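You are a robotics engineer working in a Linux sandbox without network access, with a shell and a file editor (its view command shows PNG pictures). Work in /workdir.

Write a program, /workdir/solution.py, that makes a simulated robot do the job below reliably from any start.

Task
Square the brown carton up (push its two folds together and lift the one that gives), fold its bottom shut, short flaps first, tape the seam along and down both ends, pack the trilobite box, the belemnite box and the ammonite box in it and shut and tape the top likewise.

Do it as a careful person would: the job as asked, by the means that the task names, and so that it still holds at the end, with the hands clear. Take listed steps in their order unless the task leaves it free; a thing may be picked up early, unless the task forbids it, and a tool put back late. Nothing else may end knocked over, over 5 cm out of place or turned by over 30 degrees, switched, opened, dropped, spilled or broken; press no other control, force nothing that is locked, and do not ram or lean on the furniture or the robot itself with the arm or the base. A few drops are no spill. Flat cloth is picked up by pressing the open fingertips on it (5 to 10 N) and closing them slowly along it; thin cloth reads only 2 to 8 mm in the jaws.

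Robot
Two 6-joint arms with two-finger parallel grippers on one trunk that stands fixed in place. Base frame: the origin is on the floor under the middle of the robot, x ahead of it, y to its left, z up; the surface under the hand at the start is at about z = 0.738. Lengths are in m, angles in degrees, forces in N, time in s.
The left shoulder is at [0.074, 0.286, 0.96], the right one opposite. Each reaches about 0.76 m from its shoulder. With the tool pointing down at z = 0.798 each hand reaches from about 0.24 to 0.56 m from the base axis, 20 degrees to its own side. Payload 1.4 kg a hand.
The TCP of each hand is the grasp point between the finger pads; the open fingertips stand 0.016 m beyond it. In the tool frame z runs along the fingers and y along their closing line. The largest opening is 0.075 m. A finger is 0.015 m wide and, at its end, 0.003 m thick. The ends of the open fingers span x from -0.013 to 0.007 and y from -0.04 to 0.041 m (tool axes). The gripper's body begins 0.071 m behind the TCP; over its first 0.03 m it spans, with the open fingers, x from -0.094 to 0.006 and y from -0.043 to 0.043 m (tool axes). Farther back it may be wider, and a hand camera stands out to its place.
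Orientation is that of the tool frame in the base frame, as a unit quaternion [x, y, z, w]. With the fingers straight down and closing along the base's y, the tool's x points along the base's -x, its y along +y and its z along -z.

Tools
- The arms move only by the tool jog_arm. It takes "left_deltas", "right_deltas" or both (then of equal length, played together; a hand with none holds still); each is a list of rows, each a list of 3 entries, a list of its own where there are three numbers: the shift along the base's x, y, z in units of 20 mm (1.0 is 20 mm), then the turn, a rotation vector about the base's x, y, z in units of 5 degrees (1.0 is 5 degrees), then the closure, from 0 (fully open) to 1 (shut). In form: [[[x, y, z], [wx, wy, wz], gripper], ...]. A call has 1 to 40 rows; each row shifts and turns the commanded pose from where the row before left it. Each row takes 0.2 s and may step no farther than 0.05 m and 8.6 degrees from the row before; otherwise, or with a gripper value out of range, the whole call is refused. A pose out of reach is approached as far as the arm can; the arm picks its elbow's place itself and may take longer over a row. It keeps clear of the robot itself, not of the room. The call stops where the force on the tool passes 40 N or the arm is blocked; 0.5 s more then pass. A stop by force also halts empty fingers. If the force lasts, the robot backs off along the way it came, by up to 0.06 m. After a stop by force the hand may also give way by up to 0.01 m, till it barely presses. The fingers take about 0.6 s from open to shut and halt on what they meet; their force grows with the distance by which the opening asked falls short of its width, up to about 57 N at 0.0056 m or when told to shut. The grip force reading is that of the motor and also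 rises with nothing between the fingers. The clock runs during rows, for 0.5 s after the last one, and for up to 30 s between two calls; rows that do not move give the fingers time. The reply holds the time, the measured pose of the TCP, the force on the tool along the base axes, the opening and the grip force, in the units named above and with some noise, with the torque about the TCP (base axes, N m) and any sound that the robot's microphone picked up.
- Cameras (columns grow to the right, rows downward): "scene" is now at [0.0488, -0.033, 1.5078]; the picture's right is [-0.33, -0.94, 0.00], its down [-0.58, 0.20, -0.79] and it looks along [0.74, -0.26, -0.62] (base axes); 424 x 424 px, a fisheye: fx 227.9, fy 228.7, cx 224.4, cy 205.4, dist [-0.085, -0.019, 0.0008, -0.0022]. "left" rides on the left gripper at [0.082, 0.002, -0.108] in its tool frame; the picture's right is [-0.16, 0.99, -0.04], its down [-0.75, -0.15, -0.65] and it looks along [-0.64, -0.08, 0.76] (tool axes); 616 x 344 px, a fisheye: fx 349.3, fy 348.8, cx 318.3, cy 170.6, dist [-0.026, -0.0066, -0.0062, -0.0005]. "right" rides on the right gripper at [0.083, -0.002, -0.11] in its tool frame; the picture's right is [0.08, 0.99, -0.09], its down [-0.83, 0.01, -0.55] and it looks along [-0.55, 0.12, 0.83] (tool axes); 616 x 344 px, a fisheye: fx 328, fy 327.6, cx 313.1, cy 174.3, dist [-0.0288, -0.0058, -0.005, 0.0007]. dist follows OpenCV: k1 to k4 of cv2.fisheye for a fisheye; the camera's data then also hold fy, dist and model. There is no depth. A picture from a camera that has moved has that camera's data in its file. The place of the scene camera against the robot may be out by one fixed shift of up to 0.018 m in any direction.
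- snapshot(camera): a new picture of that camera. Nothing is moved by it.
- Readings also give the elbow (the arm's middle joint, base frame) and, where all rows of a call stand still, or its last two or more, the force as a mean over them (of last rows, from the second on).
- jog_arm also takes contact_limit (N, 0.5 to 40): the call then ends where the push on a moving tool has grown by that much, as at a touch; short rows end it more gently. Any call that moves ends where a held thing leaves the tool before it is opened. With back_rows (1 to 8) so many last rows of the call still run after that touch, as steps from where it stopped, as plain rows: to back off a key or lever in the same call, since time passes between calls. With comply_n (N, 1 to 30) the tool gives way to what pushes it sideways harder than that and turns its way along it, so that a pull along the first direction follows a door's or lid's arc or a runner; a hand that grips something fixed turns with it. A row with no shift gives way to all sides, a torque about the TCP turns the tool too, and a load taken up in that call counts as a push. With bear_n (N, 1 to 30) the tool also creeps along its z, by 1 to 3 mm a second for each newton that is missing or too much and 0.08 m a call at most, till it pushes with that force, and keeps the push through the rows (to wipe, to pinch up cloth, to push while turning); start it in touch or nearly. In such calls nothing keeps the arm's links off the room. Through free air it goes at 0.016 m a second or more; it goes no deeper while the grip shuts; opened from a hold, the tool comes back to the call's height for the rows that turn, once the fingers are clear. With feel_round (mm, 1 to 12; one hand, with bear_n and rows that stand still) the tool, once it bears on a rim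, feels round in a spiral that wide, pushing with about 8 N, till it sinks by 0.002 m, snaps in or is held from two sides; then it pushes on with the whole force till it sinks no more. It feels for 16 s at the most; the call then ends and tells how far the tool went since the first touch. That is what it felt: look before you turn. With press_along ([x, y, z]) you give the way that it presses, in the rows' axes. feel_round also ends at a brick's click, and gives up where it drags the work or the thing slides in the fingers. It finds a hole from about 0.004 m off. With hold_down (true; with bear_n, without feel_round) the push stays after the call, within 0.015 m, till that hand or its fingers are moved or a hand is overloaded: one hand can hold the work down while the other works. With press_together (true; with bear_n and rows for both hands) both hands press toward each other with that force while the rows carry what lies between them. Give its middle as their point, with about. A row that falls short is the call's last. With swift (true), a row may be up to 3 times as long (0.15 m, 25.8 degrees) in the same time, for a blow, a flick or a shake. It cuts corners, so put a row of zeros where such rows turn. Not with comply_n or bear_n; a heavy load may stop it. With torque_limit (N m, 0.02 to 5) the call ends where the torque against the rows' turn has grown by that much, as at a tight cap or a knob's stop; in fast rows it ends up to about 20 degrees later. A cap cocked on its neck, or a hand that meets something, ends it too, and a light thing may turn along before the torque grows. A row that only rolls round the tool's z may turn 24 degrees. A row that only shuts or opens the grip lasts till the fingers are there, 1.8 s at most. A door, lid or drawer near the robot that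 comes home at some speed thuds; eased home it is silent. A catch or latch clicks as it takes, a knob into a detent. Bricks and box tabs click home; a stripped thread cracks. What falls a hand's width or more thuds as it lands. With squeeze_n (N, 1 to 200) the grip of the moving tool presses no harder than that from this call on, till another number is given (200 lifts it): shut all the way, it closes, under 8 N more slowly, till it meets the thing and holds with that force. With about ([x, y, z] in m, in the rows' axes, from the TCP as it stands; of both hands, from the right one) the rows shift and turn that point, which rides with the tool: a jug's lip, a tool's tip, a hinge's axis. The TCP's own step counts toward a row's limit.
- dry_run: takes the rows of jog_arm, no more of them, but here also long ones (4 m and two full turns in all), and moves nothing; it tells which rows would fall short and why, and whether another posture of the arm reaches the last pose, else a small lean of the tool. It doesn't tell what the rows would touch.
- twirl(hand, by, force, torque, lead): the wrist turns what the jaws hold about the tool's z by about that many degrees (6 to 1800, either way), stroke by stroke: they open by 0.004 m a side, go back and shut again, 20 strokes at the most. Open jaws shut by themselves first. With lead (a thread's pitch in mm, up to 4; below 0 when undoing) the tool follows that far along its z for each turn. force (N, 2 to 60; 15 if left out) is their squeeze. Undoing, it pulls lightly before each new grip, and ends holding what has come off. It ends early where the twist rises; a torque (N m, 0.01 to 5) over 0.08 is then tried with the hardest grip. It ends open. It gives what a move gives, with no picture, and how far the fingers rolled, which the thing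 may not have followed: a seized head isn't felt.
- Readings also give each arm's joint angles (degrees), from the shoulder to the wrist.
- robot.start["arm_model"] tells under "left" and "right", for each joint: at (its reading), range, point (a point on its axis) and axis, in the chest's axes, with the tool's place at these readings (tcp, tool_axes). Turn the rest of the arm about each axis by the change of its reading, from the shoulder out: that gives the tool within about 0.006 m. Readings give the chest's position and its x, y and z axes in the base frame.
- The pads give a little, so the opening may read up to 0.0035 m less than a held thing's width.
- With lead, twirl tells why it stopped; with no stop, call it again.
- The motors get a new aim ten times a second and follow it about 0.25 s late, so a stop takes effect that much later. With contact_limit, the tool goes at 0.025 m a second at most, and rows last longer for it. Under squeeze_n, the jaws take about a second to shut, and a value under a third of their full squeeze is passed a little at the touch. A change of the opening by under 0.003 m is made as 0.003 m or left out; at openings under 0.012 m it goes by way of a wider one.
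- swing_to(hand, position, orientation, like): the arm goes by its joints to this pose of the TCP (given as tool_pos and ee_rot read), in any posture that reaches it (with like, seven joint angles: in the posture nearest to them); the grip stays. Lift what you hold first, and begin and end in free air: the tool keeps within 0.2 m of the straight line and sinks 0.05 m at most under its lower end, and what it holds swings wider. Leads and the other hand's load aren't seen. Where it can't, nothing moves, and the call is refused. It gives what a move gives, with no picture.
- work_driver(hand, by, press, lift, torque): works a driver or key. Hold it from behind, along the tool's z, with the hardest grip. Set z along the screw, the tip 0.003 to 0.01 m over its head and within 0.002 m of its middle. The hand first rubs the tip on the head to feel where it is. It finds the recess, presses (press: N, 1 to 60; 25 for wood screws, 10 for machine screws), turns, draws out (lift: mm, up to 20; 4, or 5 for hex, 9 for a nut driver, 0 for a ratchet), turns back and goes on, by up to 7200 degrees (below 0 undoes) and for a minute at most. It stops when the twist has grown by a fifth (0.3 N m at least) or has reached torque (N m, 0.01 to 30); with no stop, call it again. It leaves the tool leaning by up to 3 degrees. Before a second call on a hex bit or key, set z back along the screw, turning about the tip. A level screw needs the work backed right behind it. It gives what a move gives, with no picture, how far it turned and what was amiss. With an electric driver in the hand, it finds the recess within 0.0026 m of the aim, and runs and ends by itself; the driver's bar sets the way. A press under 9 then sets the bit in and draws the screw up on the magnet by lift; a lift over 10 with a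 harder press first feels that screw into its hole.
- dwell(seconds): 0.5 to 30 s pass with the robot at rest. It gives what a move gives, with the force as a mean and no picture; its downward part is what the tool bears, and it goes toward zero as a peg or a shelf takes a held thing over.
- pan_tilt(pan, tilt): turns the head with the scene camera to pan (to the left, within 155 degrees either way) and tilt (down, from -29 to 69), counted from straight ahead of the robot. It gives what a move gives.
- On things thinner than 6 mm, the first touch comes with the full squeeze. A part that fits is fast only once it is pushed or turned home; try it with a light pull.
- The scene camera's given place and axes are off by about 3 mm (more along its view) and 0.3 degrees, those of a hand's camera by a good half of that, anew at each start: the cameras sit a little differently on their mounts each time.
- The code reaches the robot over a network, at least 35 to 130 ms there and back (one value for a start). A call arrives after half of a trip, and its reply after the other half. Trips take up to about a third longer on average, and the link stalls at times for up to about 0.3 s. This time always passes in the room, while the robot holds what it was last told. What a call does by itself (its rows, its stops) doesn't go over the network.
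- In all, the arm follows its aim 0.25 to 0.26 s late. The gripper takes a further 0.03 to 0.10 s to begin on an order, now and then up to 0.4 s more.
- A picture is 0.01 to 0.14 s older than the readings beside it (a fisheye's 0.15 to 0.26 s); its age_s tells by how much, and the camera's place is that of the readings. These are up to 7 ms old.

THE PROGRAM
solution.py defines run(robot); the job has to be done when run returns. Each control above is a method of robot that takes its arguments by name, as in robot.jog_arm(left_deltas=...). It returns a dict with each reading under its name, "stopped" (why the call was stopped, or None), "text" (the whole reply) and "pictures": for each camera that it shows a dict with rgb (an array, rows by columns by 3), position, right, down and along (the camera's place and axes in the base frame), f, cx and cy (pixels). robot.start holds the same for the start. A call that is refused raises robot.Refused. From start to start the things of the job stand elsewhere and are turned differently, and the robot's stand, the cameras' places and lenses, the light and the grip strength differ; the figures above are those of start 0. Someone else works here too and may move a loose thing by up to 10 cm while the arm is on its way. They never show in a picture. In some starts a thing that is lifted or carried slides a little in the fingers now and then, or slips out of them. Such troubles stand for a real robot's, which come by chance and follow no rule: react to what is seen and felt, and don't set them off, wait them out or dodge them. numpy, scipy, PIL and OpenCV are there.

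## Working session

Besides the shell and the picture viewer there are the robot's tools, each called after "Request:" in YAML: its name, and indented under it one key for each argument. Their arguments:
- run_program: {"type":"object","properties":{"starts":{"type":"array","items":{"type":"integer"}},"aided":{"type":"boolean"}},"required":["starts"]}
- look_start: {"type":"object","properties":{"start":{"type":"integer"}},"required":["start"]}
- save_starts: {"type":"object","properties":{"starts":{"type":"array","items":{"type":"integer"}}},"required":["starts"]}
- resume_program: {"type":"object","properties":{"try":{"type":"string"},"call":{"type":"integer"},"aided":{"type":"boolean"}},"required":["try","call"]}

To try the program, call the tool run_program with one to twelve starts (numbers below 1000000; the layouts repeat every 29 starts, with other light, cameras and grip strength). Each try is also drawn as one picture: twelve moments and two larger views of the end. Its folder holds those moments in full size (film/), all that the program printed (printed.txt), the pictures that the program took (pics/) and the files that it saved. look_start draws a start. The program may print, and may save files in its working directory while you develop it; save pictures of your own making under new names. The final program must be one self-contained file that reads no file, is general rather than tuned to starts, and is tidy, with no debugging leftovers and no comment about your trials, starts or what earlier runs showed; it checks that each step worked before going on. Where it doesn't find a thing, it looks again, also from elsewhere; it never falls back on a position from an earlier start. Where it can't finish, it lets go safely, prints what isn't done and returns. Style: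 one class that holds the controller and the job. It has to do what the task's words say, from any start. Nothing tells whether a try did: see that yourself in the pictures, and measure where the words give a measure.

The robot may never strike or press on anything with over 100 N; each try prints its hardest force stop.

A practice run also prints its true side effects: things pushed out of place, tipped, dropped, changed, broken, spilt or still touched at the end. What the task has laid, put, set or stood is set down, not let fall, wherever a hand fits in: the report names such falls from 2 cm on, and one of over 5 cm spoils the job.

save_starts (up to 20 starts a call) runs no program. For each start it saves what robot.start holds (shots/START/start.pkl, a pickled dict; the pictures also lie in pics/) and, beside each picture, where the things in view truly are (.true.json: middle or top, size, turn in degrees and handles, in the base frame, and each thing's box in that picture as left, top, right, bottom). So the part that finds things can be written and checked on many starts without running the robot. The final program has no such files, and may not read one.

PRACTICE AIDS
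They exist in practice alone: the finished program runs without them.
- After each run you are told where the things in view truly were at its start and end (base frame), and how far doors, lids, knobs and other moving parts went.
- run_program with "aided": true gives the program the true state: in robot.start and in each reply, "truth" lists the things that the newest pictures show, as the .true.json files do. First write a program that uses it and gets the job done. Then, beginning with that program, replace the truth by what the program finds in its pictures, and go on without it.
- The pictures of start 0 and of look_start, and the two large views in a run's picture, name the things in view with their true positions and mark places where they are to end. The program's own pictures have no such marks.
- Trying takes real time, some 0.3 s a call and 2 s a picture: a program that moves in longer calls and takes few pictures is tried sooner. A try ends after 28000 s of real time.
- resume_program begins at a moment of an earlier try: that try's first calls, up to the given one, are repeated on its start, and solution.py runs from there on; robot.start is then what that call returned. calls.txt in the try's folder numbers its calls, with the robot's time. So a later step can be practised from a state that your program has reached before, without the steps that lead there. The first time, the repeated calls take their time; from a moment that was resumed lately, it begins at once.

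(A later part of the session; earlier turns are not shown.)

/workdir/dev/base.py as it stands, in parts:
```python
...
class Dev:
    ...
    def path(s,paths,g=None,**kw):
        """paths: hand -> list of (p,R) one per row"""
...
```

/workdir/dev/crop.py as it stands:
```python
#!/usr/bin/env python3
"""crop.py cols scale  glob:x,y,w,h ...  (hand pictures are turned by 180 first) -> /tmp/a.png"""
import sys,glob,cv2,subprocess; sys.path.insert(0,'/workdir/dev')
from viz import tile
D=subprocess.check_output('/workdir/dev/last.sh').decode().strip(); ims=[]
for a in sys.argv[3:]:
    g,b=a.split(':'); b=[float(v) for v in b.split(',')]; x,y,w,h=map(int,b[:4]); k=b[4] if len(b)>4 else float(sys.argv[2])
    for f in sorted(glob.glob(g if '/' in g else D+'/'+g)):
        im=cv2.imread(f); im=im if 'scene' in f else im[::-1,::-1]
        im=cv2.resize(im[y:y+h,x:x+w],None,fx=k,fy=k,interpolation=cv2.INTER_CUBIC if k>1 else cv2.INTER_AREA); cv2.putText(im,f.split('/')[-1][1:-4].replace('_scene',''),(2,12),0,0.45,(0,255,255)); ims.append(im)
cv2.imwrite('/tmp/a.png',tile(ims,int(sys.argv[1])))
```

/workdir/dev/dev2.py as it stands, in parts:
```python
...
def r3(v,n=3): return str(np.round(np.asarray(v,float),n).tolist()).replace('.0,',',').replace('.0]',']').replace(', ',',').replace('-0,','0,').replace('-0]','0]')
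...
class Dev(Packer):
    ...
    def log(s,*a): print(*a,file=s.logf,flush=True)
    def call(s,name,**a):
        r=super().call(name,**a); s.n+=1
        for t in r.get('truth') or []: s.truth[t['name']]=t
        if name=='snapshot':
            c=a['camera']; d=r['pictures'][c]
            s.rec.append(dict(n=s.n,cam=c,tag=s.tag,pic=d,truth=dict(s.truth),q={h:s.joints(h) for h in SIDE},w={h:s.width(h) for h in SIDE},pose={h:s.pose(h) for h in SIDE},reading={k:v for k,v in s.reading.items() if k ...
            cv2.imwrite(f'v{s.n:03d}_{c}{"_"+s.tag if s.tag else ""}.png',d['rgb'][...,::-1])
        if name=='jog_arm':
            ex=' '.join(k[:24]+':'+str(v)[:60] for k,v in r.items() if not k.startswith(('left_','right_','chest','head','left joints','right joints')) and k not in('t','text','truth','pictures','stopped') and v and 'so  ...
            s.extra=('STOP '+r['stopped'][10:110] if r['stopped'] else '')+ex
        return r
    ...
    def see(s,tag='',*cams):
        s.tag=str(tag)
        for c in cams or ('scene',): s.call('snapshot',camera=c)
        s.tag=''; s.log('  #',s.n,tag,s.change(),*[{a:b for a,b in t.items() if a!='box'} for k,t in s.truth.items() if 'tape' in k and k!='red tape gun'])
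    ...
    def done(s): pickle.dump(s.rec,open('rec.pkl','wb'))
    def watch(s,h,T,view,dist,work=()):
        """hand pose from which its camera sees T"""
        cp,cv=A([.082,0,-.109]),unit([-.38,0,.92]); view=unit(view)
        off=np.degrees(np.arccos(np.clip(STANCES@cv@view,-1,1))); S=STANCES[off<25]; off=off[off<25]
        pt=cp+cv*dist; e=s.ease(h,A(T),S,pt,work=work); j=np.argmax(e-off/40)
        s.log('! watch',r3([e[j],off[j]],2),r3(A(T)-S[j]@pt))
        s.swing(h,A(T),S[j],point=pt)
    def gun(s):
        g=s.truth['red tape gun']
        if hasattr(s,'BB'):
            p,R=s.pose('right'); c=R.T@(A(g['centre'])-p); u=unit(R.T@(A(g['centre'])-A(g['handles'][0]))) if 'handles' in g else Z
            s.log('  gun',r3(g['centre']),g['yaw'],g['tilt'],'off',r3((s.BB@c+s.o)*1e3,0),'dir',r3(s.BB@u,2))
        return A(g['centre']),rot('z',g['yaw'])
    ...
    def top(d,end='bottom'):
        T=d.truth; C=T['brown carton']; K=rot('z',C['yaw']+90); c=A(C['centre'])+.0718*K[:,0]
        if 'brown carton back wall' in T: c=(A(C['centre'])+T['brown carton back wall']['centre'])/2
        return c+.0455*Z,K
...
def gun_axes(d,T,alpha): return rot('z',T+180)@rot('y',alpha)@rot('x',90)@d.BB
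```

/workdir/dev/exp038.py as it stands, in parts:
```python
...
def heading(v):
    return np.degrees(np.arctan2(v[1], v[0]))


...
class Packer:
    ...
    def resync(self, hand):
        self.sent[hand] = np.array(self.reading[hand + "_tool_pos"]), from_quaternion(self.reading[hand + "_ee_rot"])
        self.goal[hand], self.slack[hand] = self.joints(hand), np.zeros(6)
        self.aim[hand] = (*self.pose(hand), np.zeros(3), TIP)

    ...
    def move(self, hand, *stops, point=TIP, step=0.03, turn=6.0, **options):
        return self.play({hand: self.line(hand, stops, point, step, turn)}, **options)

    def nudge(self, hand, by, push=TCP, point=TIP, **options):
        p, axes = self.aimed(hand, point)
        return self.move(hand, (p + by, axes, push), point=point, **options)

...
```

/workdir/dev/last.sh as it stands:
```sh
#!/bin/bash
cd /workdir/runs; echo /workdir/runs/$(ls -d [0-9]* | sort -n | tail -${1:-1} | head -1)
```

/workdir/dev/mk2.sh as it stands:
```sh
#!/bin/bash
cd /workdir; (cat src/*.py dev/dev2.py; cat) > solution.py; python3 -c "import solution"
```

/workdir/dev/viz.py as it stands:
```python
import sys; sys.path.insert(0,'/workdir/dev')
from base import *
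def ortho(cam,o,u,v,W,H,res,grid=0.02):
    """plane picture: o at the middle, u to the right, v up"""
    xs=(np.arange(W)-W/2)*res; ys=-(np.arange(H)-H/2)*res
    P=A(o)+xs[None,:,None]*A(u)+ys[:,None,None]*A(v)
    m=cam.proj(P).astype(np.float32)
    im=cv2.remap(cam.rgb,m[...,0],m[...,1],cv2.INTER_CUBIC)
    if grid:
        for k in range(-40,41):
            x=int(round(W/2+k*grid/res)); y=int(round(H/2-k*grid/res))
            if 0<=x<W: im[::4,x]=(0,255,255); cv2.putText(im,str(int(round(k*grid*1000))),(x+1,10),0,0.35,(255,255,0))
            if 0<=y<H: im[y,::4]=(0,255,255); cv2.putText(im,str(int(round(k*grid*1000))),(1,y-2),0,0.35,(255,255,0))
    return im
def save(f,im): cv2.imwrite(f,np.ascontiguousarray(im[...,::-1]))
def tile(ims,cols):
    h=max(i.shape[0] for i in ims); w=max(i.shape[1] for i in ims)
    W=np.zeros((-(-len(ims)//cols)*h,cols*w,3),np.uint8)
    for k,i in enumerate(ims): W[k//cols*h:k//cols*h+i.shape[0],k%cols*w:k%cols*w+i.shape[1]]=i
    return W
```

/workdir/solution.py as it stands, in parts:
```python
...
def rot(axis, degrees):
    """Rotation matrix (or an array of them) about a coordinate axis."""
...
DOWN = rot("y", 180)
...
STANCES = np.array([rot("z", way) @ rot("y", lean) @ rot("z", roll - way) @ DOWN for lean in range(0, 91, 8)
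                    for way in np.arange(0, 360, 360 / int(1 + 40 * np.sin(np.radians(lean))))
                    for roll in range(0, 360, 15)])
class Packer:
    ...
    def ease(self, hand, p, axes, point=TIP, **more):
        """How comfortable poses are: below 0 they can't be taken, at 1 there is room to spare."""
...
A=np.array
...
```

View /tmp/a.png

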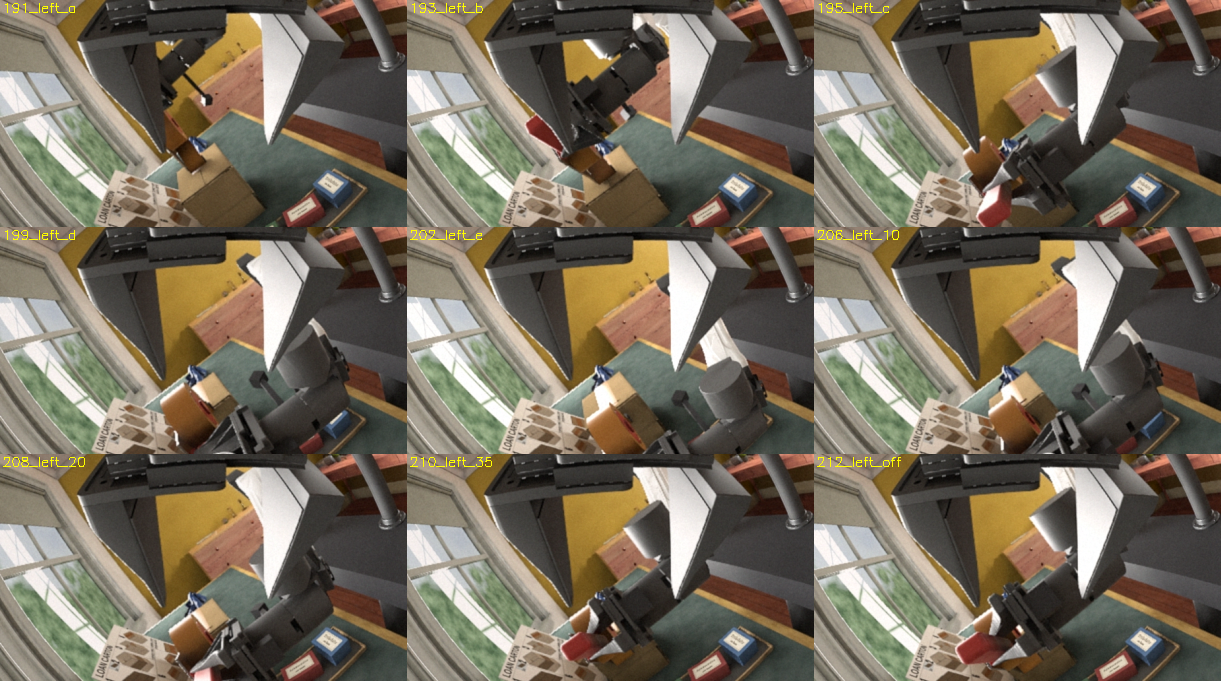

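```bash
cd /workdir && cat runs/043*/calls.txt | tail -26 | cut -c1-200; cat <<'EOF' | dev/mk2.sh
def run(robot):
    d=Dev(robot,'043',204); l,r='left','right'; d.strict=False; d.resync(r); d.n=213
    c,K=d.top(); T=heading(K[:,1]); a=K[:,1]; ro=d.roller+d.BB.T@[-.009,.003,0]
    P=lambda y,z,x=0:c+y*a+z*Z+x*K[:,0]
    G=lambda al:gun_axes(d,T,al)
    d.move(r,(P(.15,0),G(60)),point=ro,step=.004,turn=3); d.see('off',l); d.gun()
    d.move(r,(P(.12,0.06),G(90)),point=ro,step=.004,turn=3); d.see('off',l); d.gun()
    d.move(r,(P(-.1,0.08),G(90)),point=ro,step=.01,turn=3); d.see('off',l); d.gun()
    d.watch(l,P(.1,-.01),[.1,-.8,-.55],.25); d.see('near',l,'scene')
    d.done()
EOF
python3 dev/fake.py 043 204
```

```text
188 237.7 s dwell
189 239.9 s jog_arm
190 243.1 s jog_arm
191 243.2 s snapshot
192 246.6 s jog_arm
193 246.6 s snapshot
194 249.0 s jog_arm
195 249.1 s snapshot
196 249.2 s snapshot
197 250.3 s dwell
198 252.6 s jog_arm
199 252.7 s snapshot
200 252.8 s snapshot
201 255.8 s jog_arm
202 255.9 s snapshot
203 256.0 s snapshot
204 257.1 s dwell
205 258.7 s jog_arm
206 258.8 s snapshot
207 260.4 s jog_arm
208 260.5 s snapshot
209 262.1 s jog_arm
210 262.2 s snapshot
211 264.6 s jog_arm
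212 264.7 s snapshot
213 264.8 s snapshot
! watch [1,2.97] [0.468,-0.011,0.979]
```

```bash
cd /workdir && python3 - <<'EOF'
s=open('dev/dev2.py').read()
s=s.replace("""        if name=='snapshot':
            c=a""","""        if name=='snapshot':
            pickle.dump({k:v for k,v in s.__dict__.items() if k not in('robot','reading','logf','rec')},open(f'state_{s.n}.pkl','wb'))
            c=a""")
open('dev/dev2.py','w').write(s)
EOF
cat <<'EOF' | dev/mk2.sh
def run(robot):
    d=Dev(robot,'043',204); l,r='left','right'; d.strict=False
    c,K=d.top(); T=heading(K[:,1]); a=K[:,1]; ro=d.roller+d.BB.T@[-.009,.003,0]
    P=lambda y,z,x=0:c+y*a+z*Z+x*K[:,0]
    G=lambda al:gun_axes(d,T,al)
    d.move(r,(P(.12,-.045),G(35)),point=ro,step=.004,turn=3)
    d.move(r,(P(.15,-.045),G(35)),point=ro,step=.004,turn=3)
    d.move(r,(P(.15,0),G(60)),point=ro,step=.004,turn=3); d.see('off',l); d.gun()
    d.move(r,(P(.12,0.06),G(90)),point=ro,step=.004,turn=3); d.see('off',l); d.gun()
    d.move(r,(P(-.1,0.08),G(90)),point=ro,step=.01,turn=3); d.see('off',l); d.gun()
    d.watch(l,P(.1,-.01),[.1,-.8,-.55],.25); d.see('near',l,'scene')
    d.done()
EOF
python3 dev/fake.py 043 204
```

```text
! watch [1,2.97] [0.468,-0.011,0.979]
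```

Request:
resume_program:
  try: "043_start17"
  call: 204
  aided: true

```text
start 17: the program ran to its end; ended at 278 s after 11 calls; force stops 0; side effects: loan gun is still touched; picture: runs/044_start17/film.png
truly, at the start (base frame, m): brown carton middle [0.4, -0.171, 0.749], turned -100.0 degrees; trilobite box middle [0.297, 0.035, 0.773], turned 91.0 degrees; brown carton inside top [0.361, -0.163, 0.821], turned -100.0 degrees; belemnite box middle [0.461, 0.043, 0.773], turned -99.0 degrees; ammonite box middle [0.377, 0.035, 0.773], turned 169.0 degrees; brown carton front bottom flap middle [0.32, -0.156, 0.749], turned to 0.0 degrees (shut 90.0, open 0.0); brown carton left bottom flap middle [0.329, -0.127, 0.755], turned to 0.0 degrees (shut 90.0, open 0.0); brown carton back bottom flap middle [0.295, -0.294, 0.758], turned to 0.0 degrees (shut 90.0, open 0.0); brown carton left wall middle [0.405, -0.141, 0.755], turned to 2.0 degrees (shut 90.0, open 0.0); brown carton back wall middle [0.375, -0.308, 0.758], turned to 178.0 degrees (shut 90.0, open 0.0); brown carton front top flap middle [0.48, -0.185, 0.749], turned to 0.0 degrees (shut 90.0, open 0.0); brown carton left top flap middle [0.481, -0.155, 0.755], turned to 0.0 degrees (shut 90.0, open 0.0); brown carton back top flap middle [0.455, -0.323, 0.758], turned to 0.0 degrees (shut 90.0, open 0.0); loan board middle [0.377, 0.035, 0.753], turned 90.0 degrees; carton leaflet middle [0.721, -0.25, 0.88], turned -82.0 degrees; red tape gun middle [0.407, -0.552, 0.776], turned -6.0 degrees
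truly, at the end (base frame, m): brown carton middle [0.435, -0.207, 0.864], turned -87.0 degrees; trilobite box middle [0.297, 0.035, 0.773], turned 91.0 degrees; brown carton inside top [0.507, -0.204, 0.903], turned -87.0 degrees; belemnite box middle [0.461, 0.043, 0.773], turned -99.0 degrees; ammonite box middle [0.377, 0.035, 0.773], turned 169.0 degrees; red tape gun middle [0.514, -0.347, 1.13], turned -23.0 degrees; brown carton left bottom flap middle [0.504, -0.137, 0.906], turned to 90.0 degrees (shut 90.0, open 0.0); brown carton left wall middle [0.502, -0.102, 0.864], turned to 90.0 degrees (shut 90.0, open 0.0); brown carton front bottom flap middle [0.471, -0.205, 0.909], turned to 90.3 degrees (shut 90.0, open 0.0); brown carton back bottom flap middle [0.543, -0.202, 0.909], turned to 90.1 degrees (shut 90.0, open 0.0); brown carton left top flap middle [0.502, -0.103, 0.786], turned to 1.3 degrees (shut 90.0, open 0.0); brown carton back wall middle [0.579, -0.2, 0.864], turned to 90.0 degrees (shut 90.0, open 0.0); loan board middle [0.377, 0.035, 0.753], turned 90.0 degrees; brown carton front top flap middle [0.435, -0.207, 0.783], turned to 0.7 degrees (shut 90.0, open 0.0); brown carton back top flap middle [0.578, -0.2, 0.783], turned to 0.9 degrees (shut 90.0, open 0.0); carton leaflet middle [0.721, -0.25, 0.88], turned -82.0 degrees
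truly, parts that move: brown carton front bottom flap turns from 90 (shut) to 0 (open) degrees: 0 at the start, 0 to 90.3 on the way, 90.3 at the end; brown carton left bottom flap turns from 90 (shut) to 0 (open) degrees: 0 at the start, 0 to 90 on the way, 90 at the end; brown carton back bottom flap turns from 90 (shut) to 0 (open) degrees: 0 at the start, 0 to 90.1 on the way, 90.1 at the end; brown carton left wall turns from 90 (shut) to 0 (open) degrees: 2 at the start, 2 to 90 on the way, 90 at the end; brown carton back wall turns from 90 (shut) to 0 (open) degrees: 178 at the start, 90 to 178 on the way, 90 at the end; brown carton front top flap turns from 90 (shut) to 0 (open) degrees: 0 at the start, 0 to 0.7 on the way, 0.7 at the end; brown carton left top flap turns from 90 (shut) to 0 (open) degrees: 0 at the start, 0 to 1.3 on the way, 1.3 at the end; brown carton back top flap turns from 90 (shut) to 0 (open) degrees: 0 at the start, 0 to 0.9 on the way, 0.9 at the end
```

```bash
cd /workdir && dev/lg | grep -v gun; python3 dev/crop.py 2 1 'runs/044*/v*left*.png:0,0,616,344'
```

```text
205 t260 r [503,-81,867] e[1,-3,3] F[2,6,-6] w22  C=[435,-207,864,-87,90]
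206 t262 r [499,-50,868] e[-3,-2,4] F[-3,-6,-4] w22 
207 t266 r [503,-49,913] e[2,-1,3] F[3,3,-3] w22 
  # 208 off 
209 t270 r [507,-78,977] e[4,0,7] F[4,2,-3] w22 
  # 210 off 
211 t275 r [510,-298,987] e[0,0,-2] F[-3,1,-7] w22 heard:snap
  # 212 off 
! watch [1,2.97] [0.468,-0.011,0.979]
213 t278 l [499,-100,896] e[-5,-2,-4] F[1,0,2] w66 
  # 215 near 
```

View /tmp/a.png

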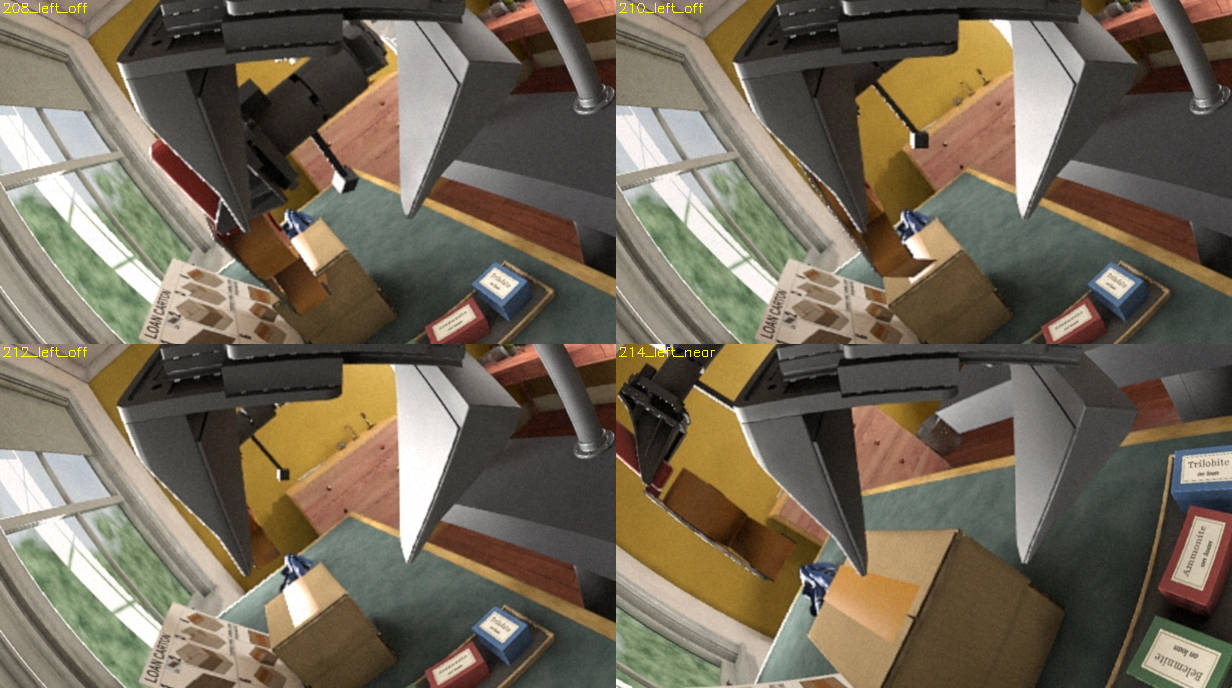

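```bash
cd /workdir
python3 dev/crop.py 3 3 'runs/042*/v186*.png:200,220,140,120' 'runs/042*/v190*.png:200,220,140,120' 'runs/042*/v192*.png:200,220,140,120'; ls runs/01[3-7]*/ | grep -i right | head -30
```

```text
v013_right.png
v016_right.png
v019_right.png
v022_right.png
v019_right_gripB.png
v031_right_over.png
```

View /tmp/a.png

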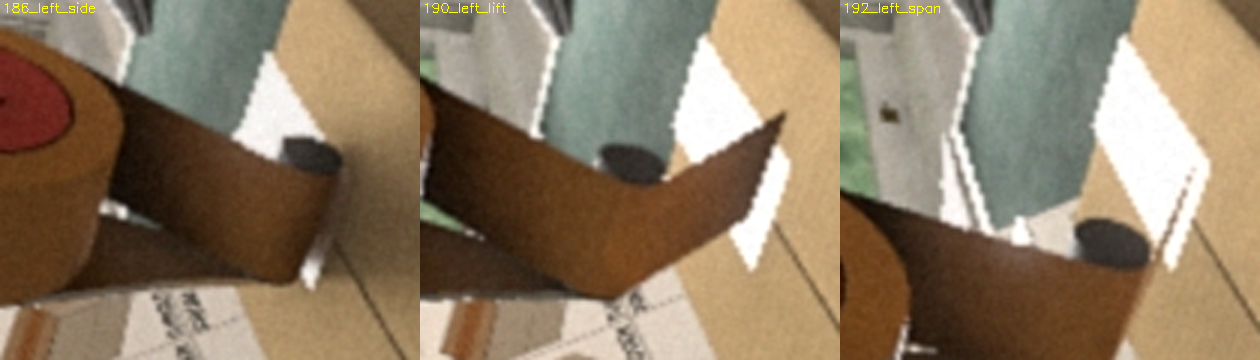

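```bash
cd /workdir && cat <<'EOF' | dev/mk2.sh
def run(robot):
    d=Dev(robot,'042',188); l,r='left','right'; d.strict=False
    c,K=d.top(); T=heading(K[:,1]); a=K[:,1]; ro=d.roller+d.BB.T@[-.009,.003,0]
    P=lambda y,z,x=0:c+y*a+z*Z+x*K[:,0]
    G=lambda al:gun_axes(d,T,al)
    d.nudge(l,[0,.08,0]); d.watch(l,P(.03,0.01),[.5,-.85,-.1],.42); d.see('a',l)
    for y,al in ((.005,90),(.02,100),(.035,110),(.05,120),(.065,130)):
        d.move(r,(P(y,.016),G(al),-6*Z),point=ro,step=.005,turn=3); d.see(al,l)
    d.move(r,(P(y,.016),G(90),-6*Z),point=ro,step=.005,turn=3)
    for z in (.05,.08,.11,.14,.17,.2):
        d.move(r,(P(y,z),G(90)),point=ro,step=.01,turn=3)
    d.see('off',l)
    d.done()
EOF
python3 dev/fake.py 042 188
```

```text
! watch [1,0.44] [0.35,0.079,0.978]
```

Request:
resume_program:
  try: "042_start17"
  call: 188
  aided: true

```text
start 17: the program ran to its end; ended at 261 s after 21 calls; force stops 0; side effects: loan gun is still touched; picture: runs/045_start17/film.png
truly, at the start (base frame, m): brown carton middle [0.4, -0.171, 0.749], turned -100.0 degrees; trilobite box middle [0.297, 0.035, 0.773], turned 91.0 degrees; brown carton inside top [0.361, -0.163, 0.821], turned -100.0 degrees; belemnite box middle [0.461, 0.043, 0.773], turned -99.0 degrees; ammonite box middle [0.377, 0.035, 0.773], turned 169.0 degrees; brown carton front bottom flap middle [0.32, -0.156, 0.749], turned to 0.0 degrees (shut 90.0, open 0.0); brown carton left bottom flap middle [0.329, -0.127, 0.755], turned to 0.0 degrees (shut 90.0, open 0.0); brown carton back bottom flap middle [0.295, -0.294, 0.758], turned to 0.0 degrees (shut 90.0, open 0.0); brown carton left wall middle [0.405, -0.141, 0.755], turned to 2.0 degrees (shut 90.0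, open 0.0); brown carton back wall middle [0.375, -0.308, 0.758], turned to 178.0 degrees (shut 90.0, open 0.0); brown carton front top flap middle [0.48, -0.185, 0.749], turned to 0.0 degrees (shut 90.0, open 0.0); brown carton left top flap middle [0.481, -0.155, 0.755], turned to 0.0 degrees (shut 90.0, open 0.0); brown carton back top flap middle [0.455, -0.323, 0.758], turned to 0.0 degrees (shut 90.0, open 0.0); loan board middle [0.377, 0.035, 0.753], turned 90.0 degrees; carton leaflet middle [0.721, -0.25, 0.88], turned -82.0 degrees; red tape gun middle [0.407, -0.552, 0.776], turned -6.0 degrees
truly, at the end (base frame, m): brown carton middle [0.435, -0.19, 0.864], turned -88.0 degrees; trilobite box middle [0.297, 0.035, 0.773], turned 91.0 degrees; brown carton inside top [0.507, -0.188, 0.903], turned -88.0 degrees; belemnite box middle [0.461, 0.043, 0.773], turned -99.0 degrees; ammonite box middle [0.377, 0.035, 0.773], turned 169.0 degrees; red tape gun middle [0.506, -0.168, 1.254], turned 6.0 degrees; loan board middle [0.377, 0.035, 0.753], turned 90.0 degrees; brown carton left wall middle [0.504, -0.086, 0.864], turned to 89.9 degrees (shut 90.0, open 0.0); brown carton left bottom flap middle [0.505, -0.122, 0.906], turned to 90.0 degrees (shut 90.0, open 0.0); brown carton left top flap middle [0.504, -0.087, 0.786], turned to 1.3 degrees (shut 90.0, open 0.0); brown carton front bottom flap middle [0.471, -0.189, 0.909], turned to 90.3 degrees (shut 90.0, open 0.0); brown carton back bottom flap middle [0.543, -0.187, 0.909], turned to 90.1 degrees (shut 90.0, open 0.0); brown carton front top flap middle [0.435, -0.19, 0.783], turned to 0.7 degrees (shut 90.0, open 0.0); brown carton back wall middle [0.579, -0.186, 0.864], turned to 90.0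 degrees (shut 90.0, open 0.0); brown carton back top flap middle [0.578, -0.186, 0.783], turned to 0.9 degrees (shut 90.0, open 0.0)
truly, parts that move: brown carton front bottom flap turns from 90 (shut) to 0 (open) degrees: 0 at the start, 0 to 90.3 on the way, 90.3 at the end; brown carton left bottom flap turns from 90 (shut) to 0 (open) degrees: 0 at the start, 0 to 90 on the way, 90 at the end; brown carton back bottom flap turns from 90 (shut) to 0 (open) degrees: 0 at the start, 0 to 90.1 on the way, 90.1 at the end; brown carton left wall turns from 90 (shut) to 0 (open) degrees: 2 at the start, 2 to 90 on the way, 89.9 at the end; brown carton back wall turns from 90 (shut) to 0 (open) degrees: 178 at the start, 90 to 178 on the way, 90 at the end; brown carton front top flap turns from 90 (shut) to 0 (open) degrees: 0 at the start, 0 to 0.7 on the way, 0.7 at the end; brown carton left top flap turns from 90 (shut) to 0 (open) degrees: 0 at the start, 0 to 1.3 on the way, 1.3 at the end; brown carton back top flap turns from 90 (shut) to 0 (open) degrees: 0 at the start, 0 to 0.9 on the way, 0.9 at the end
```

```bash
cd /workdir && dev/lg | grep -v '#'; python3 dev/crop.py 4 1 'runs/045*/v*left*.png:150,80,310,264'
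```

```text
189 t239 l [354,44,1023] e[3,3,7] F[1,-4,1] w66 
! watch [1,0.44] [0.35,0.079,0.978]
190 t242 l [510,-154,921] e[4,4,1] F[3,-2,2] w66 
192 t244 r [503,-196,922] e[-4,-13,-3] F[3,2,4] w22 
194 t246 r [502,-178,922] e[-5,-10,-3] F[4,1,3] w22 heard:rip
196 t247 r [506,-163,922] e[0,-10,-4] F[-1,0,5] w22 heard:rip
198 t249 r [506,-146,920] e[0,-8,-5] F[-2,-1,4] w22 heard:rip
200 t250 r [506,-130,920] e[1,-7,-6] F[1,0,5] w22 heard:rip
202 t254 r [500,-116,921] e[-5,7,-4] F[-3,-1,0] w22 heard:rip
203 t255 r [508,-118,969] e[3,5,9] F[0,0,-5] w22 
204 t256 r [508,-118,997] e[3,5,8] F[0,-1,-6] w22 
205 t258 r [509,-118,1025] e[4,6,6] F[-3,-3,-8] w22 heard:snap
206 t259 r [510,-118,1055] e[5,5,6] F[-3,-2,-7] w22 
207 t260 r [510,-118,1086] e[5,5,7] F[-3,-2,-8] w22 
208 t261 r [510,-117,1116] e[5,6,7] F[-3,-2,-8] w22 
```

View /tmp/a.png

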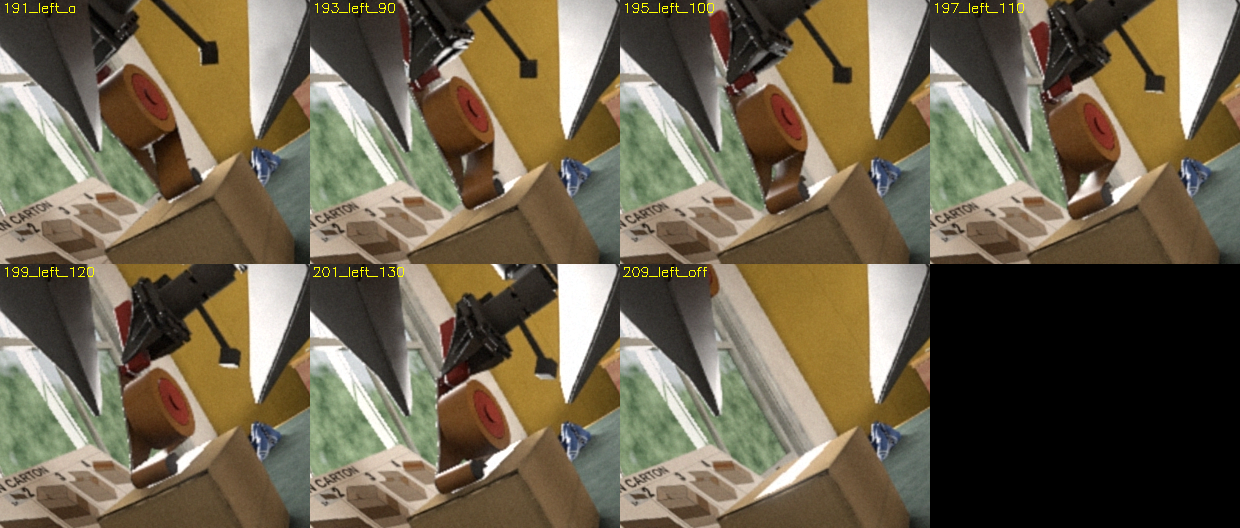

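```bash
cd /workdir
cat <<'EOF' | dev/mk2.sh
def run(robot):
    d=Dev(robot,'041',165); l,r='left','right'; d.strict=False
    c,K=d.top(); T=heading(K[:,1]); a=K[:,1]; ro=d.roller+d.BB.T@[-.009,.003,0]
    P=lambda y,z,x=0:c+y*a+z*Z+x*K[:,0]
    G=lambda al:gun_axes(d,T,al)
    d.move(r,(P(-.125,-.07),G(90)),point=ro,step=.005,turn=3)
    for z,F in ((-.07,2),(-.055,2),(-.055,3),(-.04,3),(-.04,4.5),(-.025,4.5),(-.025,6),(-.01,6),(-.025,6),(-.04,6),(-.055,6),(-.07,6),(-.085,6),(-.01,6),(0,6)):
        d.move(r,(P(-.116,z),G(90),F*a),point=ro,step=.005,turn=3); d.log('   ',z,F,r3(d.reading['right_ft_torque'],2))
    d.move(r,(P(-.113,.011),G(90),5*a-4*Z),point=ro,step=.005,turn=3)
    d.move(r,(P(-.103,.016),G(90),1*a-6*Z),point=ro,step=.005,turn=3)
    for y,F in ((-.09,6),(-.09,1),(-.07,1),(-.07,2),(-.05,2),(-.05,3),(-.03,3),(-.03,4),(-.01,4)):
        d.move(r,(P(y,.016),G(90),-F*Z),point=ro,step=.005,turn=3); d.log('   ',y,F)
    d.see('a',l)
    d.done()
EOF
python3 dev/fake.py 041 165
```

```text
(no output)
```

Request:
resume_program:
  try: "041_start17"
  call: 165
  aided: true

```text
start 17: the program ran to its end; ended at 249 s after 28 calls; force stops 0; side effects: loan back bottom is still touched; loan front bottom is still touched; loan gun is still touched; picture: runs/046_start17/film.png
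truly, at the start (base frame, m): brown carton middle [0.4, -0.171, 0.749], turned -100.0 degrees; trilobite box middle [0.297, 0.035, 0.773], turned 91.0 degrees; brown carton inside top [0.361, -0.163, 0.821], turned -100.0 degrees; belemnite box middle [0.461, 0.043, 0.773], turned -99.0 degrees; ammonite box middle [0.377, 0.035, 0.773], turned 169.0 degrees; brown carton front bottom flap middle [0.32, -0.156, 0.749], turned to 0.0 degrees (shut 90.0, open 0.0); brown carton left bottom flap middle [0.329, -0.127, 0.755], turned to 0.0 degrees (shut 90.0, open 0.0); brown carton back bottom flap middle [0.295, -0.294, 0.758], turned to 0.0 degrees (shut 90.0, open 0.0); brown carton left wall middle [0.405, -0.141, 0.755], turned to 2.0 degrees (shut 90.0, open 0.0); brown carton back wall middle [0.375, -0.308, 0.758], turned to 178.0 degrees (shut 90.0, open 0.0); brown carton front top flap middle [0.48, -0.185, 0.749], turned to 0.0 degrees (shut 90.0, open 0.0); brown carton left top flap middle [0.481, -0.155, 0.755], turned to 0.0 degrees (shut 90.0, open 0.0); brown carton back top flap middle [0.455, -0.323, 0.758], turned to 0.0 degrees (shut 90.0, open 0.0); loan board middle [0.377, 0.035, 0.753], turned 90.0 degrees; carton leaflet middle [0.721, -0.25, 0.88], turned -82.0 degrees; red tape gun middle [0.407, -0.552, 0.776], turned -6.0 degrees
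truly, at the end (base frame, m): brown carton middle [0.435, -0.189, 0.864], turned -88.0 degrees; trilobite box middle [0.297, 0.035, 0.773], turned 91.0 degrees; brown carton inside top [0.507, -0.187, 0.903], turned -88.0 degrees; belemnite box middle [0.461, 0.043, 0.773], turned -99.0 degrees; ammonite box middle [0.377, 0.035, 0.773], turned 169.0 degrees; brown carton left bottom flap middle [0.505, -0.121, 0.906], turned to 90.0 degrees (shut 90.0, open 0.0); brown carton left wall middle [0.504, -0.085, 0.864], turned to 89.9 degrees (shut 90.0, open 0.0); red tape gun middle [0.512, -0.252, 1.067], turned -45.0 degrees; brown carton front bottom flap middle [0.471, -0.188, 0.909], turned to 90.3 degrees (shut 90.0, open 0.0); brown carton back bottom flap middle [0.543, -0.186, 0.91], turned to 89.8 degrees (shut 90.0, open 0.0); brown carton back wall middle [0.579, -0.185, 0.864], turned to 90.1 degrees (shut 90.0, open 0.0); brown carton left top flap middle [0.504, -0.086, 0.786], turned to 1.3 degrees (shut 90.0, open 0.0); brown carton front top flap middle [0.436, -0.189, 0.782], turned to 0.9 degrees (shut 90.0, open 0.0); brown carton back top flap middle [0.578, -0.185, 0.783], turned to 0.6 degrees (shut 90.0, open 0.0); loan board middle [0.377, 0.035, 0.753], turned 90.0 degrees; carton leaflet middle [0.721, -0.25, 0.88], turned -82.0 degrees
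truly, parts that move: brown carton front bottom flap turns from 90 (shut) to 0 (open) degrees: 0 at the start, 0 to 90.3 on the way, 90.3 at the end; brown carton left bottom flap turns from 90 (shut) to 0 (open) degrees: 0 at the start, 0 to 90 on the way, 90 at the end; brown carton back bottom flap turns from 90 (shut) to 0 (open) degrees: 0 at the start, 0 to 89.8 on the way, 89.8 at the end; brown carton left wall turns from 90 (shut) to 0 (open) degrees: 2 at the start, 2 to 89.9 on the way, 89.9 at the end; brown carton back wall turns from 90 (shut) to 0 (open) degrees: 178 at the start, 90.1 to 178 on the way, 90.1 at the end; brown carton front top flap turns from 90 (shut) to 0 (open) degrees: 0 at the start, 0 to 0.9 on the way, 0.9 at the end; brown carton left top flap turns from 90 (shut) to 0 (open) degrees: 0 at the start, 0 to 1.3 on the way, 1.3 at the end; brown carton back top flap turns from 90 (shut) to 0 (open) degrees: 0 at the start, 0 to 0.6 on the way, 0.6 at the end
```

```bash
cd /workdir && dev/lg | grep -v '#' | tr -d '\n' | sed -E 's/([0-9]+ t[0-9]+)/\n\1/g; s/ w22//g'
```

```text
166 t218 r [507,-312,838] e[-2,1,-1] F[0,2,-2] 
167 t219 r [504,-297,835] e[-6,7,-5] F[4,-4,-4]  C=[436,-189,864,-88,90]    -0.07 2 [-0.29,0.03,0.02]
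168 t220 r [510,-296,855] e[0,8,1] F[0,-4,-7]     -0.055 2 [-0.28,-0.15,-0.1]
169 t221 r [509,-296,855] e[0,8,1] F[1,-4,-7]     -0.055 3 [-0.4,-0.13,-0.1]
170 t222 r [508,-296,868] e[-1,8,-2] F[0,-4,-8]     -0.04 3 [-0.41,-0.17,-0.08]
171 t223 r [508,-294,869] e[-1,10,-1] F[0,-5,-7] heard:rip    -0.04 4.5 [-0.71,-0.03,-0.06]
172 t224 r [508,-294,883] e[-1,10,-2] F[0,-4,-9] heard:rip C=[435,-189,864,-88,90]    -0.025 4.5 [-0.73,-0.14,-0.11]
173 t225 r [508,-294,883] e[-2,10,-1] F[1,-5,-7]     -0.025 6 [-0.94,-0.22,-0.19]
174 t226 r [506,-293,897] e[-4,11,-2] F[0,-6,-8] heard:rip ftf=1    -0.01 6 [-1.03,-0.18,-0.14]
175 t227 r [508,-293,886] e[-1,11,1] F[0,-5,-2] heard:rip    -0.025 6 [-0.93,0.06,-0.14]
176 t229 r [510,-293,873] e[0,11,3] F[0,-5,0] heard:rip    -0.04 6 [-0.93,0.09,-0.17]
177 t230 r [510,-293,858] e[0,11,4] F[0,-6,-1]     -0.055 6 [-0.96,0.11,-0.14]
178 t231 r [510,-293,843] e[0,11,4] F[0,-6,-1]     -0.07 6 [-0.92,0.11,-0.12]
179 t232 r [510,-293,828] e[1,11,3] F[-1,-7,0]     -0.085 6 [-0.95,0.1,-0.1]
180 t236 r [507,-293,897] e[-3,11,-2] F[0,-6,-8] heard:rip    -0.01 6 [-0.99,-0.2,-0.12]
181 t237 r [507,-293,906] e[-3,11,-3] F[1,-6,-8]     0 6 [-1,-0.13,-0.13]
182 t238 r [485,-294,887] e[-24,7,-33] F[-3,-5,-5] heard:rip
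183 t239 r [465,-297,869] e[-44,-6,-56] F[-3,-3,-6] 
184 t240 r [465,-297,869] e[-44,-19,-57] F[3,-2,-5]     -0.09 
6185 t241 r [500,-295,912] e[-9,-18,-14] F[0,-2,-6]     -0.09 
1186 t243 r [506,-286,919] e[-2,-28,-6] F[2,-4,-4]     -0.07 
1187 t244 r [506,-287,918] e[-3,-29,-7] F[-3,-4,-1] heard:rip    -0.07 
2188 t245 r [506,-286,918] e[-3,-48,-7] F[-4,-7,-4]     -0.05 
2189 t246 r [505,-286,917] e[-3,-48,-9] F[-1,-4,-1]     -0.05 
3190 t247 r [508,-271,923] e[0,-53,-3] F[-3,-4,-2]  bbf=89    -0.03 
3191 t248 r [508,-227,923] e[0,-9,-3] F[0,0,2] heard:rip bbf=90    -0.03 
4192 t249 r [507,-204,923] e[0,-6,-3] F[-4,-2,-2] heard:rip    -0.01 4
```

```bash
cd /workdir
cat > /tmp/s1.py <<'EOF'
import sys; sys.path.insert(0,'/workdir')
import solution as S, numpy as np, pickle
from solution import *
class R: start=pickle.load(open('/workdir/shots/17/start.pkl','rb'))
d=Packer(R); d.reading=dict(d.reading,right_grip_width=.022,left_grip_width=0)
BB=rot('y',-5)@DOWN@rot('z',180); o=A([-.045,-.0175,-.005]); ro=BB.T@(A([.136,-.048,0])-o)
def G(T,al): return rot('z',T+180)@rot('y',al)@rot('x',90)
def gunboxes(p,g):
    c=p-g@A([.141,-.05,0]); return [(c+g@A(m),g,A(h)) for m,h in (([-.09,-.0175,-.005],[.063,.012,.02]),([.034,.0075,0],[.05,.05,.028]),([.12,-.035,0],[.033,.027,.028]))]
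ST=STANCES[::3]
for zt in (.915,.838):
  d.obstacles['table']=(A([.5,0,.64]),np.eye(3),A([1,1,.1]))
  print('top',zt)
  for cy in (-.05,-.15,-.22,-.3):
    for cx in (.33,.40,.47,.54):
      out=[]
      for T in (60,75,90,105,120,135,150):
        a=rot('z',T)[:,0]; c=A([cx,cy,zt]); P=lambda y,z:c+y*a+z*Z
        m=lambda y,z,al:d.ease('right',P(y,z),(G(T,al)@BB)[None],ro,other=False)[0]
        m0=min(m(-.116,-.04,88),m(-.116,0,88),m(-.1,.016,88))
        best=(-9,0,0)
        if m0>0:
          for al in (-10,10,35):
            m1=min(m(.116,0,al),m(.116,-.045,al))
            if m1<=0: continue
            for y in (.06,):
              e=np.min([d.ease('left',P(y,.003),ST,other=(P(.116,z)-G(T,al)@BB@ro,G(T,al)@BB),work=gunboxes(P(.116,z),G(T,al))+[(c-.08*Z,rot('z',T),A([.1,.07,.08]))]) for z in (0,-.045)],0)
              best=max(best,(min(e.max(),m1,m0),al,y))
        out.append('   -    ' if best[0]<-5 else '%4.1f/%-3d'%best[:2])
      print(cy,cx,' '.join(out))
EOF
time python3 /tmp/s1.py
```

```text
top 0.915
-0.05 0.33    -        -        -        -      0.5/10   0.8/10   0.7/35 
-0.05 0.4    -        -      0.5/35   0.8/10   0.8/10   0.7/10   0.6/35 
-0.05 0.47    -        -        -      0.9/10   0.8/10   0.7/10   0.4/35 
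-0.05 0.54    -        -        -      0.8/10   0.6/10   0.4/10   0.1/35 
-0.15 0.33    -        -        -        -      0.4/10   0.4/35   0.1/35 
-0.15 0.4    -        -      0.1/10   0.6/10   0.5/10   0.2/35     -    
-0.15 0.47    -     -0.4/35   0.9/-10  0.6/10   0.3/10  -0.0/35   0.1/35 
-0.15 0.54    -        -      0.7/10   0.7/-10 -0.0/10  -0.2/35   0.1/35 
-0.22 0.33    -        -        -        -      0.1/10   0.2/35     -    
-0.22 0.4    -        -      0.2/10   0.3/10  -0.2/35   0.0/35     -    
-0.22 0.47    -      0.6/-10  0.7/-10  0.1/10  -0.0/10  -0.2/35     -    
-0.22 0.54    -     -0.3/35   0.6/-10  0.4/-10 -0.4/10  -0.3/35  -0.1/35 
-0.3 0.33    -        -        -      0.0/10  -0.1/35     -        -    
-0.3 0.4    -        -      0.0/10  -0.2/10  -0.2/35     -        -    
-0.3 0.47 -0.0/35   0.2/-10  0.0/-10 -0.5/10  -0.4/35     -        -    
-0.3 0.54    -      0.1/-10 -0.1/-10 -0.5/35  -0.6/35  -0.3/35     -    
top 0.838
-0.05 0.33    -        -        -        -        -        -        -    
-0.05 0.4    -        -      0.5/35   0.8/35   0.3/35     -        -    
-0.05 0.47    -        -      0.3/35   0.5/35   0.2/35   0.5/35   0.0/35 
-0.05 0.54    -        -        -      0.3/10  -0.3/35  -0.1/35   0.1/35 
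-0.15 0.33    -        -        -        -        -        -        -    
-0.15 0.4    -        -      0.2/35  -0.1/35   0.2/35     -        -    
-0.15 0.47    -     -0.1/35   0.8/10  -0.4/35  -0.1/35     -        -    
-0.15 0.54    -        -      0.5/10   0.6/10  -0.5/35  -0.2/35     -    
-0.22 0.33    -        -        -        -        -        -        -    
-0.22 0.4    -        -      0.0/10  -0.4/35  -0.1/35     -        -    
-0.22 0.47 -0.1/35   0.4/10   0.3/10  -0.7/35  -0.4/35     -        -    
-0.22 0.54    -     -0.3/35   0.0/10   0.0/10  -0.4/35     -        -    
-0.3 0.33    -        -        -        -        -        -        -    
-0.3 0.4    -     -0.2/35  -0.8/35  -0.5/35     -        -        -    
-0.3 0.47  0.1/35  -0.0/35  -0.3/10  -0.7/35     -        -        -    
-0.3 0.54 -0.1/35  -0.2/35  -0.4/10  -0.7/35     -        -        -    
real	0m6.903s
user	0m6.291s
sys	0m0.554s
```

```bash
cd /workdir && ls shots/0 shots/0/pics dev; python3 - <<'EOF'
import json,glob
for f in glob.glob('/workdir/shots/0/**/*scene*.true.json',recursive=True):
    t=json.load(open(f)); t=t if isinstance(t,list) else t.get('things',t)
    for x in t: print(str(x)[:200])
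EOF
cat dev/viz.py; sed -n '/class Cam/,/^class [^C]/p' dev/base.py | head -40
```

```text
dev:
base.py
crop.py
dev2.py
exp038.py
fake.py
ident.py
kin.py
last.sh
lg
mk.sh
mk2.sh
mont.py
show.py
viz.py

shots/0:
pics
start.pkl

shots/0/pics:
000_left.json
000_left.png
000_left.true.json
000_right.json
000_right.png
000_right.true.json
000_scene.json
000_scene.png
000_scene.true.json
{'name': 'brown carton', 'centre': [0.427, -0.273, 0.74], 'size': [0.2, 0.091, 0.004], 'yaw': -99.0, 'tilt': 0, 'foot_top_z': [0.738, 0.741]}
{'name': 'trilobite box', 'centre': [0.584, 0.052, 0.765], 'size': [0.082, 0.051, 0.037], 'yaw': -33.0, 'tilt': 0, 'foot_top_z': [0.746, 0.784]}
{'name': 'brown carton inside', 'top': [0.387, -0.267, 0.811], 'size': [0.188, 0.128], 'yaw': -99.0}
{'name': 'belemnite box', 'centre': [0.483, -0.1, 0.765], 'size': [0.082, 0.051, 0.037], 'yaw': -117.0, 'tilt': 0, 'foot_top_z': [0.746, 0.784], 'box': [191, 277, 216, 296]}
{'name': 'ammonite box', 'centre': [0.539, -0.035, 0.765], 'size': [0.082, 0.051, 0.037], 'yaw': 148.0, 'tilt': 0, 'foot_top_z': [0.746, 0.784], 'box': [175, 268, 195, 292]}
{'name': 'brown carton left bottom flap', 'centre': [0.355, -0.231, 0.746], 'handles': [[0.324, -0.249, 0.747]], 'moves': 'turns', 'axis': [-0.15, -0.99, 0.03], 'pivot': [0.39, -0.237, 0.746], 'now': 
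{'name': 'brown carton front bottom flap', 'centre': [0.346, -0.26, 0.74], 'handles': [[0.324, -0.224, 0.74]], 'moves': 'turns', 'axis': [0.15, 0.99, 0.0], 'pivot': [0.381, -0.266, 0.74], 'now': 0.0, 
{'name': 'brown carton left wall', 'centre': [0.431, -0.243, 0.746], 'moves': 'turns', 'axis': [-0.99, 0.15, 0.0], 'pivot': [0.421, -0.312, 0.747], 'now': 2.0, 'shut_open': [90.0, 0.0], 'box': [224, 2
{'name': 'brown carton back bottom flap', 'centre': [0.325, -0.399, 0.748], 'handles': [[0.293, -0.427, 0.748]], 'moves': 'turns', 'axis': [-0.15, -0.99, 0.0], 'pivot': [0.36, -0.404, 0.748], 'now': 0
{'name': 'brown carton back wall', 'centre': [0.405, -0.411, 0.748], 'moves': 'turns', 'axis': [-0.99, 0.15, 0.0], 'pivot': [0.39, -0.51, 0.746], 'now': 178.0, 'shut_open': [90.0, 0.0], 'box': [258, 2
{'name': 'brown carton left top flap', 'centre': [0.508, -0.255, 0.746], 'handles': [[0.535, -0.259, 0.746]], 'moves': 'turns', 'axis': [0.15, 0.99, -0.03], 'pivot': [0.472, -0.249, 0.746], 'now': 0.0
{'name': 'brown carton front top flap', 'centre': [0.507, -0.285, 0.74], 'handles': [[0.534, -0.289, 0.74]], 'moves': 'turns', 'axis': [-0.15, -0.99, 0.0], 'pivot': [0.472, -0.28, 0.74], 'now': 0.0, '
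{'name': 'brown carton back top flap', 'centre': [0.486, -0.423, 0.748], 'handles': [[0.513, -0.427, 0.748]], 'moves': 'turns', 'axis': [0.15, 0.99, 0.0], 'pivot': [0.451, -0.418, 0.748], 'now': 0.0, 
{'name': 'loan board', 'centre': [0.533, -0.029, 0.744], 'size': [0.113, 0.269, 0.013], 'yaw': 153.0, 'tilt': 0, 'foot_top_z': [0.738, 0.751], 'box': [166, 270, 220, 302]}
import sys; sys.path.insert(0,'/workdir/dev')
from base import *
def ortho(cam,o,u,v,W,H,res,grid=0.02):
    """plane picture: o at the middle, u to the right, v up"""
    xs=(np.arange(W)-W/2)*res; ys=-(np.arange(H)-H/2)*res
    P=A(o)+xs[None,:,None]*A(u)+ys[:,None,None]*A(v)
    m=cam.proj(P).astype(np.float32)
    im=cv2.remap(cam.rgb,m[...,0],m[...,1],cv2.INTER_CUBIC)
    if grid:
        for k in range(-40,41):
            x=int(round(W/2+k*grid/res)); y=int(round(H/2-k*grid/res))
            if 0<=x<W: im[::4,x]=(0,255,255); cv2.putText(im,str(int(round(k*grid*1000))),(x+1,10),0,0.35,(255,255,0))
            if 0<=y<H: im[y,::4]=(0,255,255); cv2.putText(im,str(int(round(k*grid*1000))),(1,y-2),0,0.35,(255,255,0))
    return im
def save(f,im): cv2.imwrite(f,np.ascontiguousarray(im[...,::-1]))
def tile(ims,cols):
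    h=max(i.shape[0] for i in ims); w=max(i.shape[1] for i in ims)
    W=np.zeros((-(-len(ims)//cols)*h,cols*w,3),np.uint8)
    for k,i in enumerate(ims): W[k//cols*h:k//cols*h+i.shape[0],k%cols*w:k%cols*w+i.shape[1]]=i
    return W
class Cam:
    def __init__(s,d):
        s.p=A(d['position'],float); s.R=Rot.from_matrix(np.column_stack([d['right'],d['down'],d['along']])).as_matrix()
        s.f=A([d['f'],d['fy']]); s.c=A([d['cx'],d['cy']]); s.k=A(d['dist']); s.rgb=d.get('rgb')
    def proj(s,P):
        q=(np.asarray(P,float)-s.p)@s.R
        r=np.hypot(q[...,0],q[...,1])+1e-12; t=np.arctan2(r,q[...,2]); t2=t*t
        d=t*(1+t2*(s.k[0]+t2*(s.k[1]+t2*(s.k[2]+t2*s.k[3]))))
        return q[...,:2]*(d/r)[...,None]*s.f+s.c
    def ray(s,uv):
        m=(np.asarray(uv,float)-s.c)/s.f; d=np.linalg.norm(m,axis=-1)+1e-12; t=d.copy()
        for _ in range(12):
            t2=t*t; t=np.minimum(d/(1+t2*(s.k[0]+t2*(s.k[1]+t2*(s.k[2]+t2*s.k[3])))),1.4)
        v=np.concatenate([m*(np.sin(t)/d)[...,None],np.cos(t)[...,None]],-1)
        return v@s.R.T
    def onz(s,uv,z):
        r=s.ray(uv); return s.p+r*((z-s.p[2])/r[...,2])[...,None]
class Arm:
```

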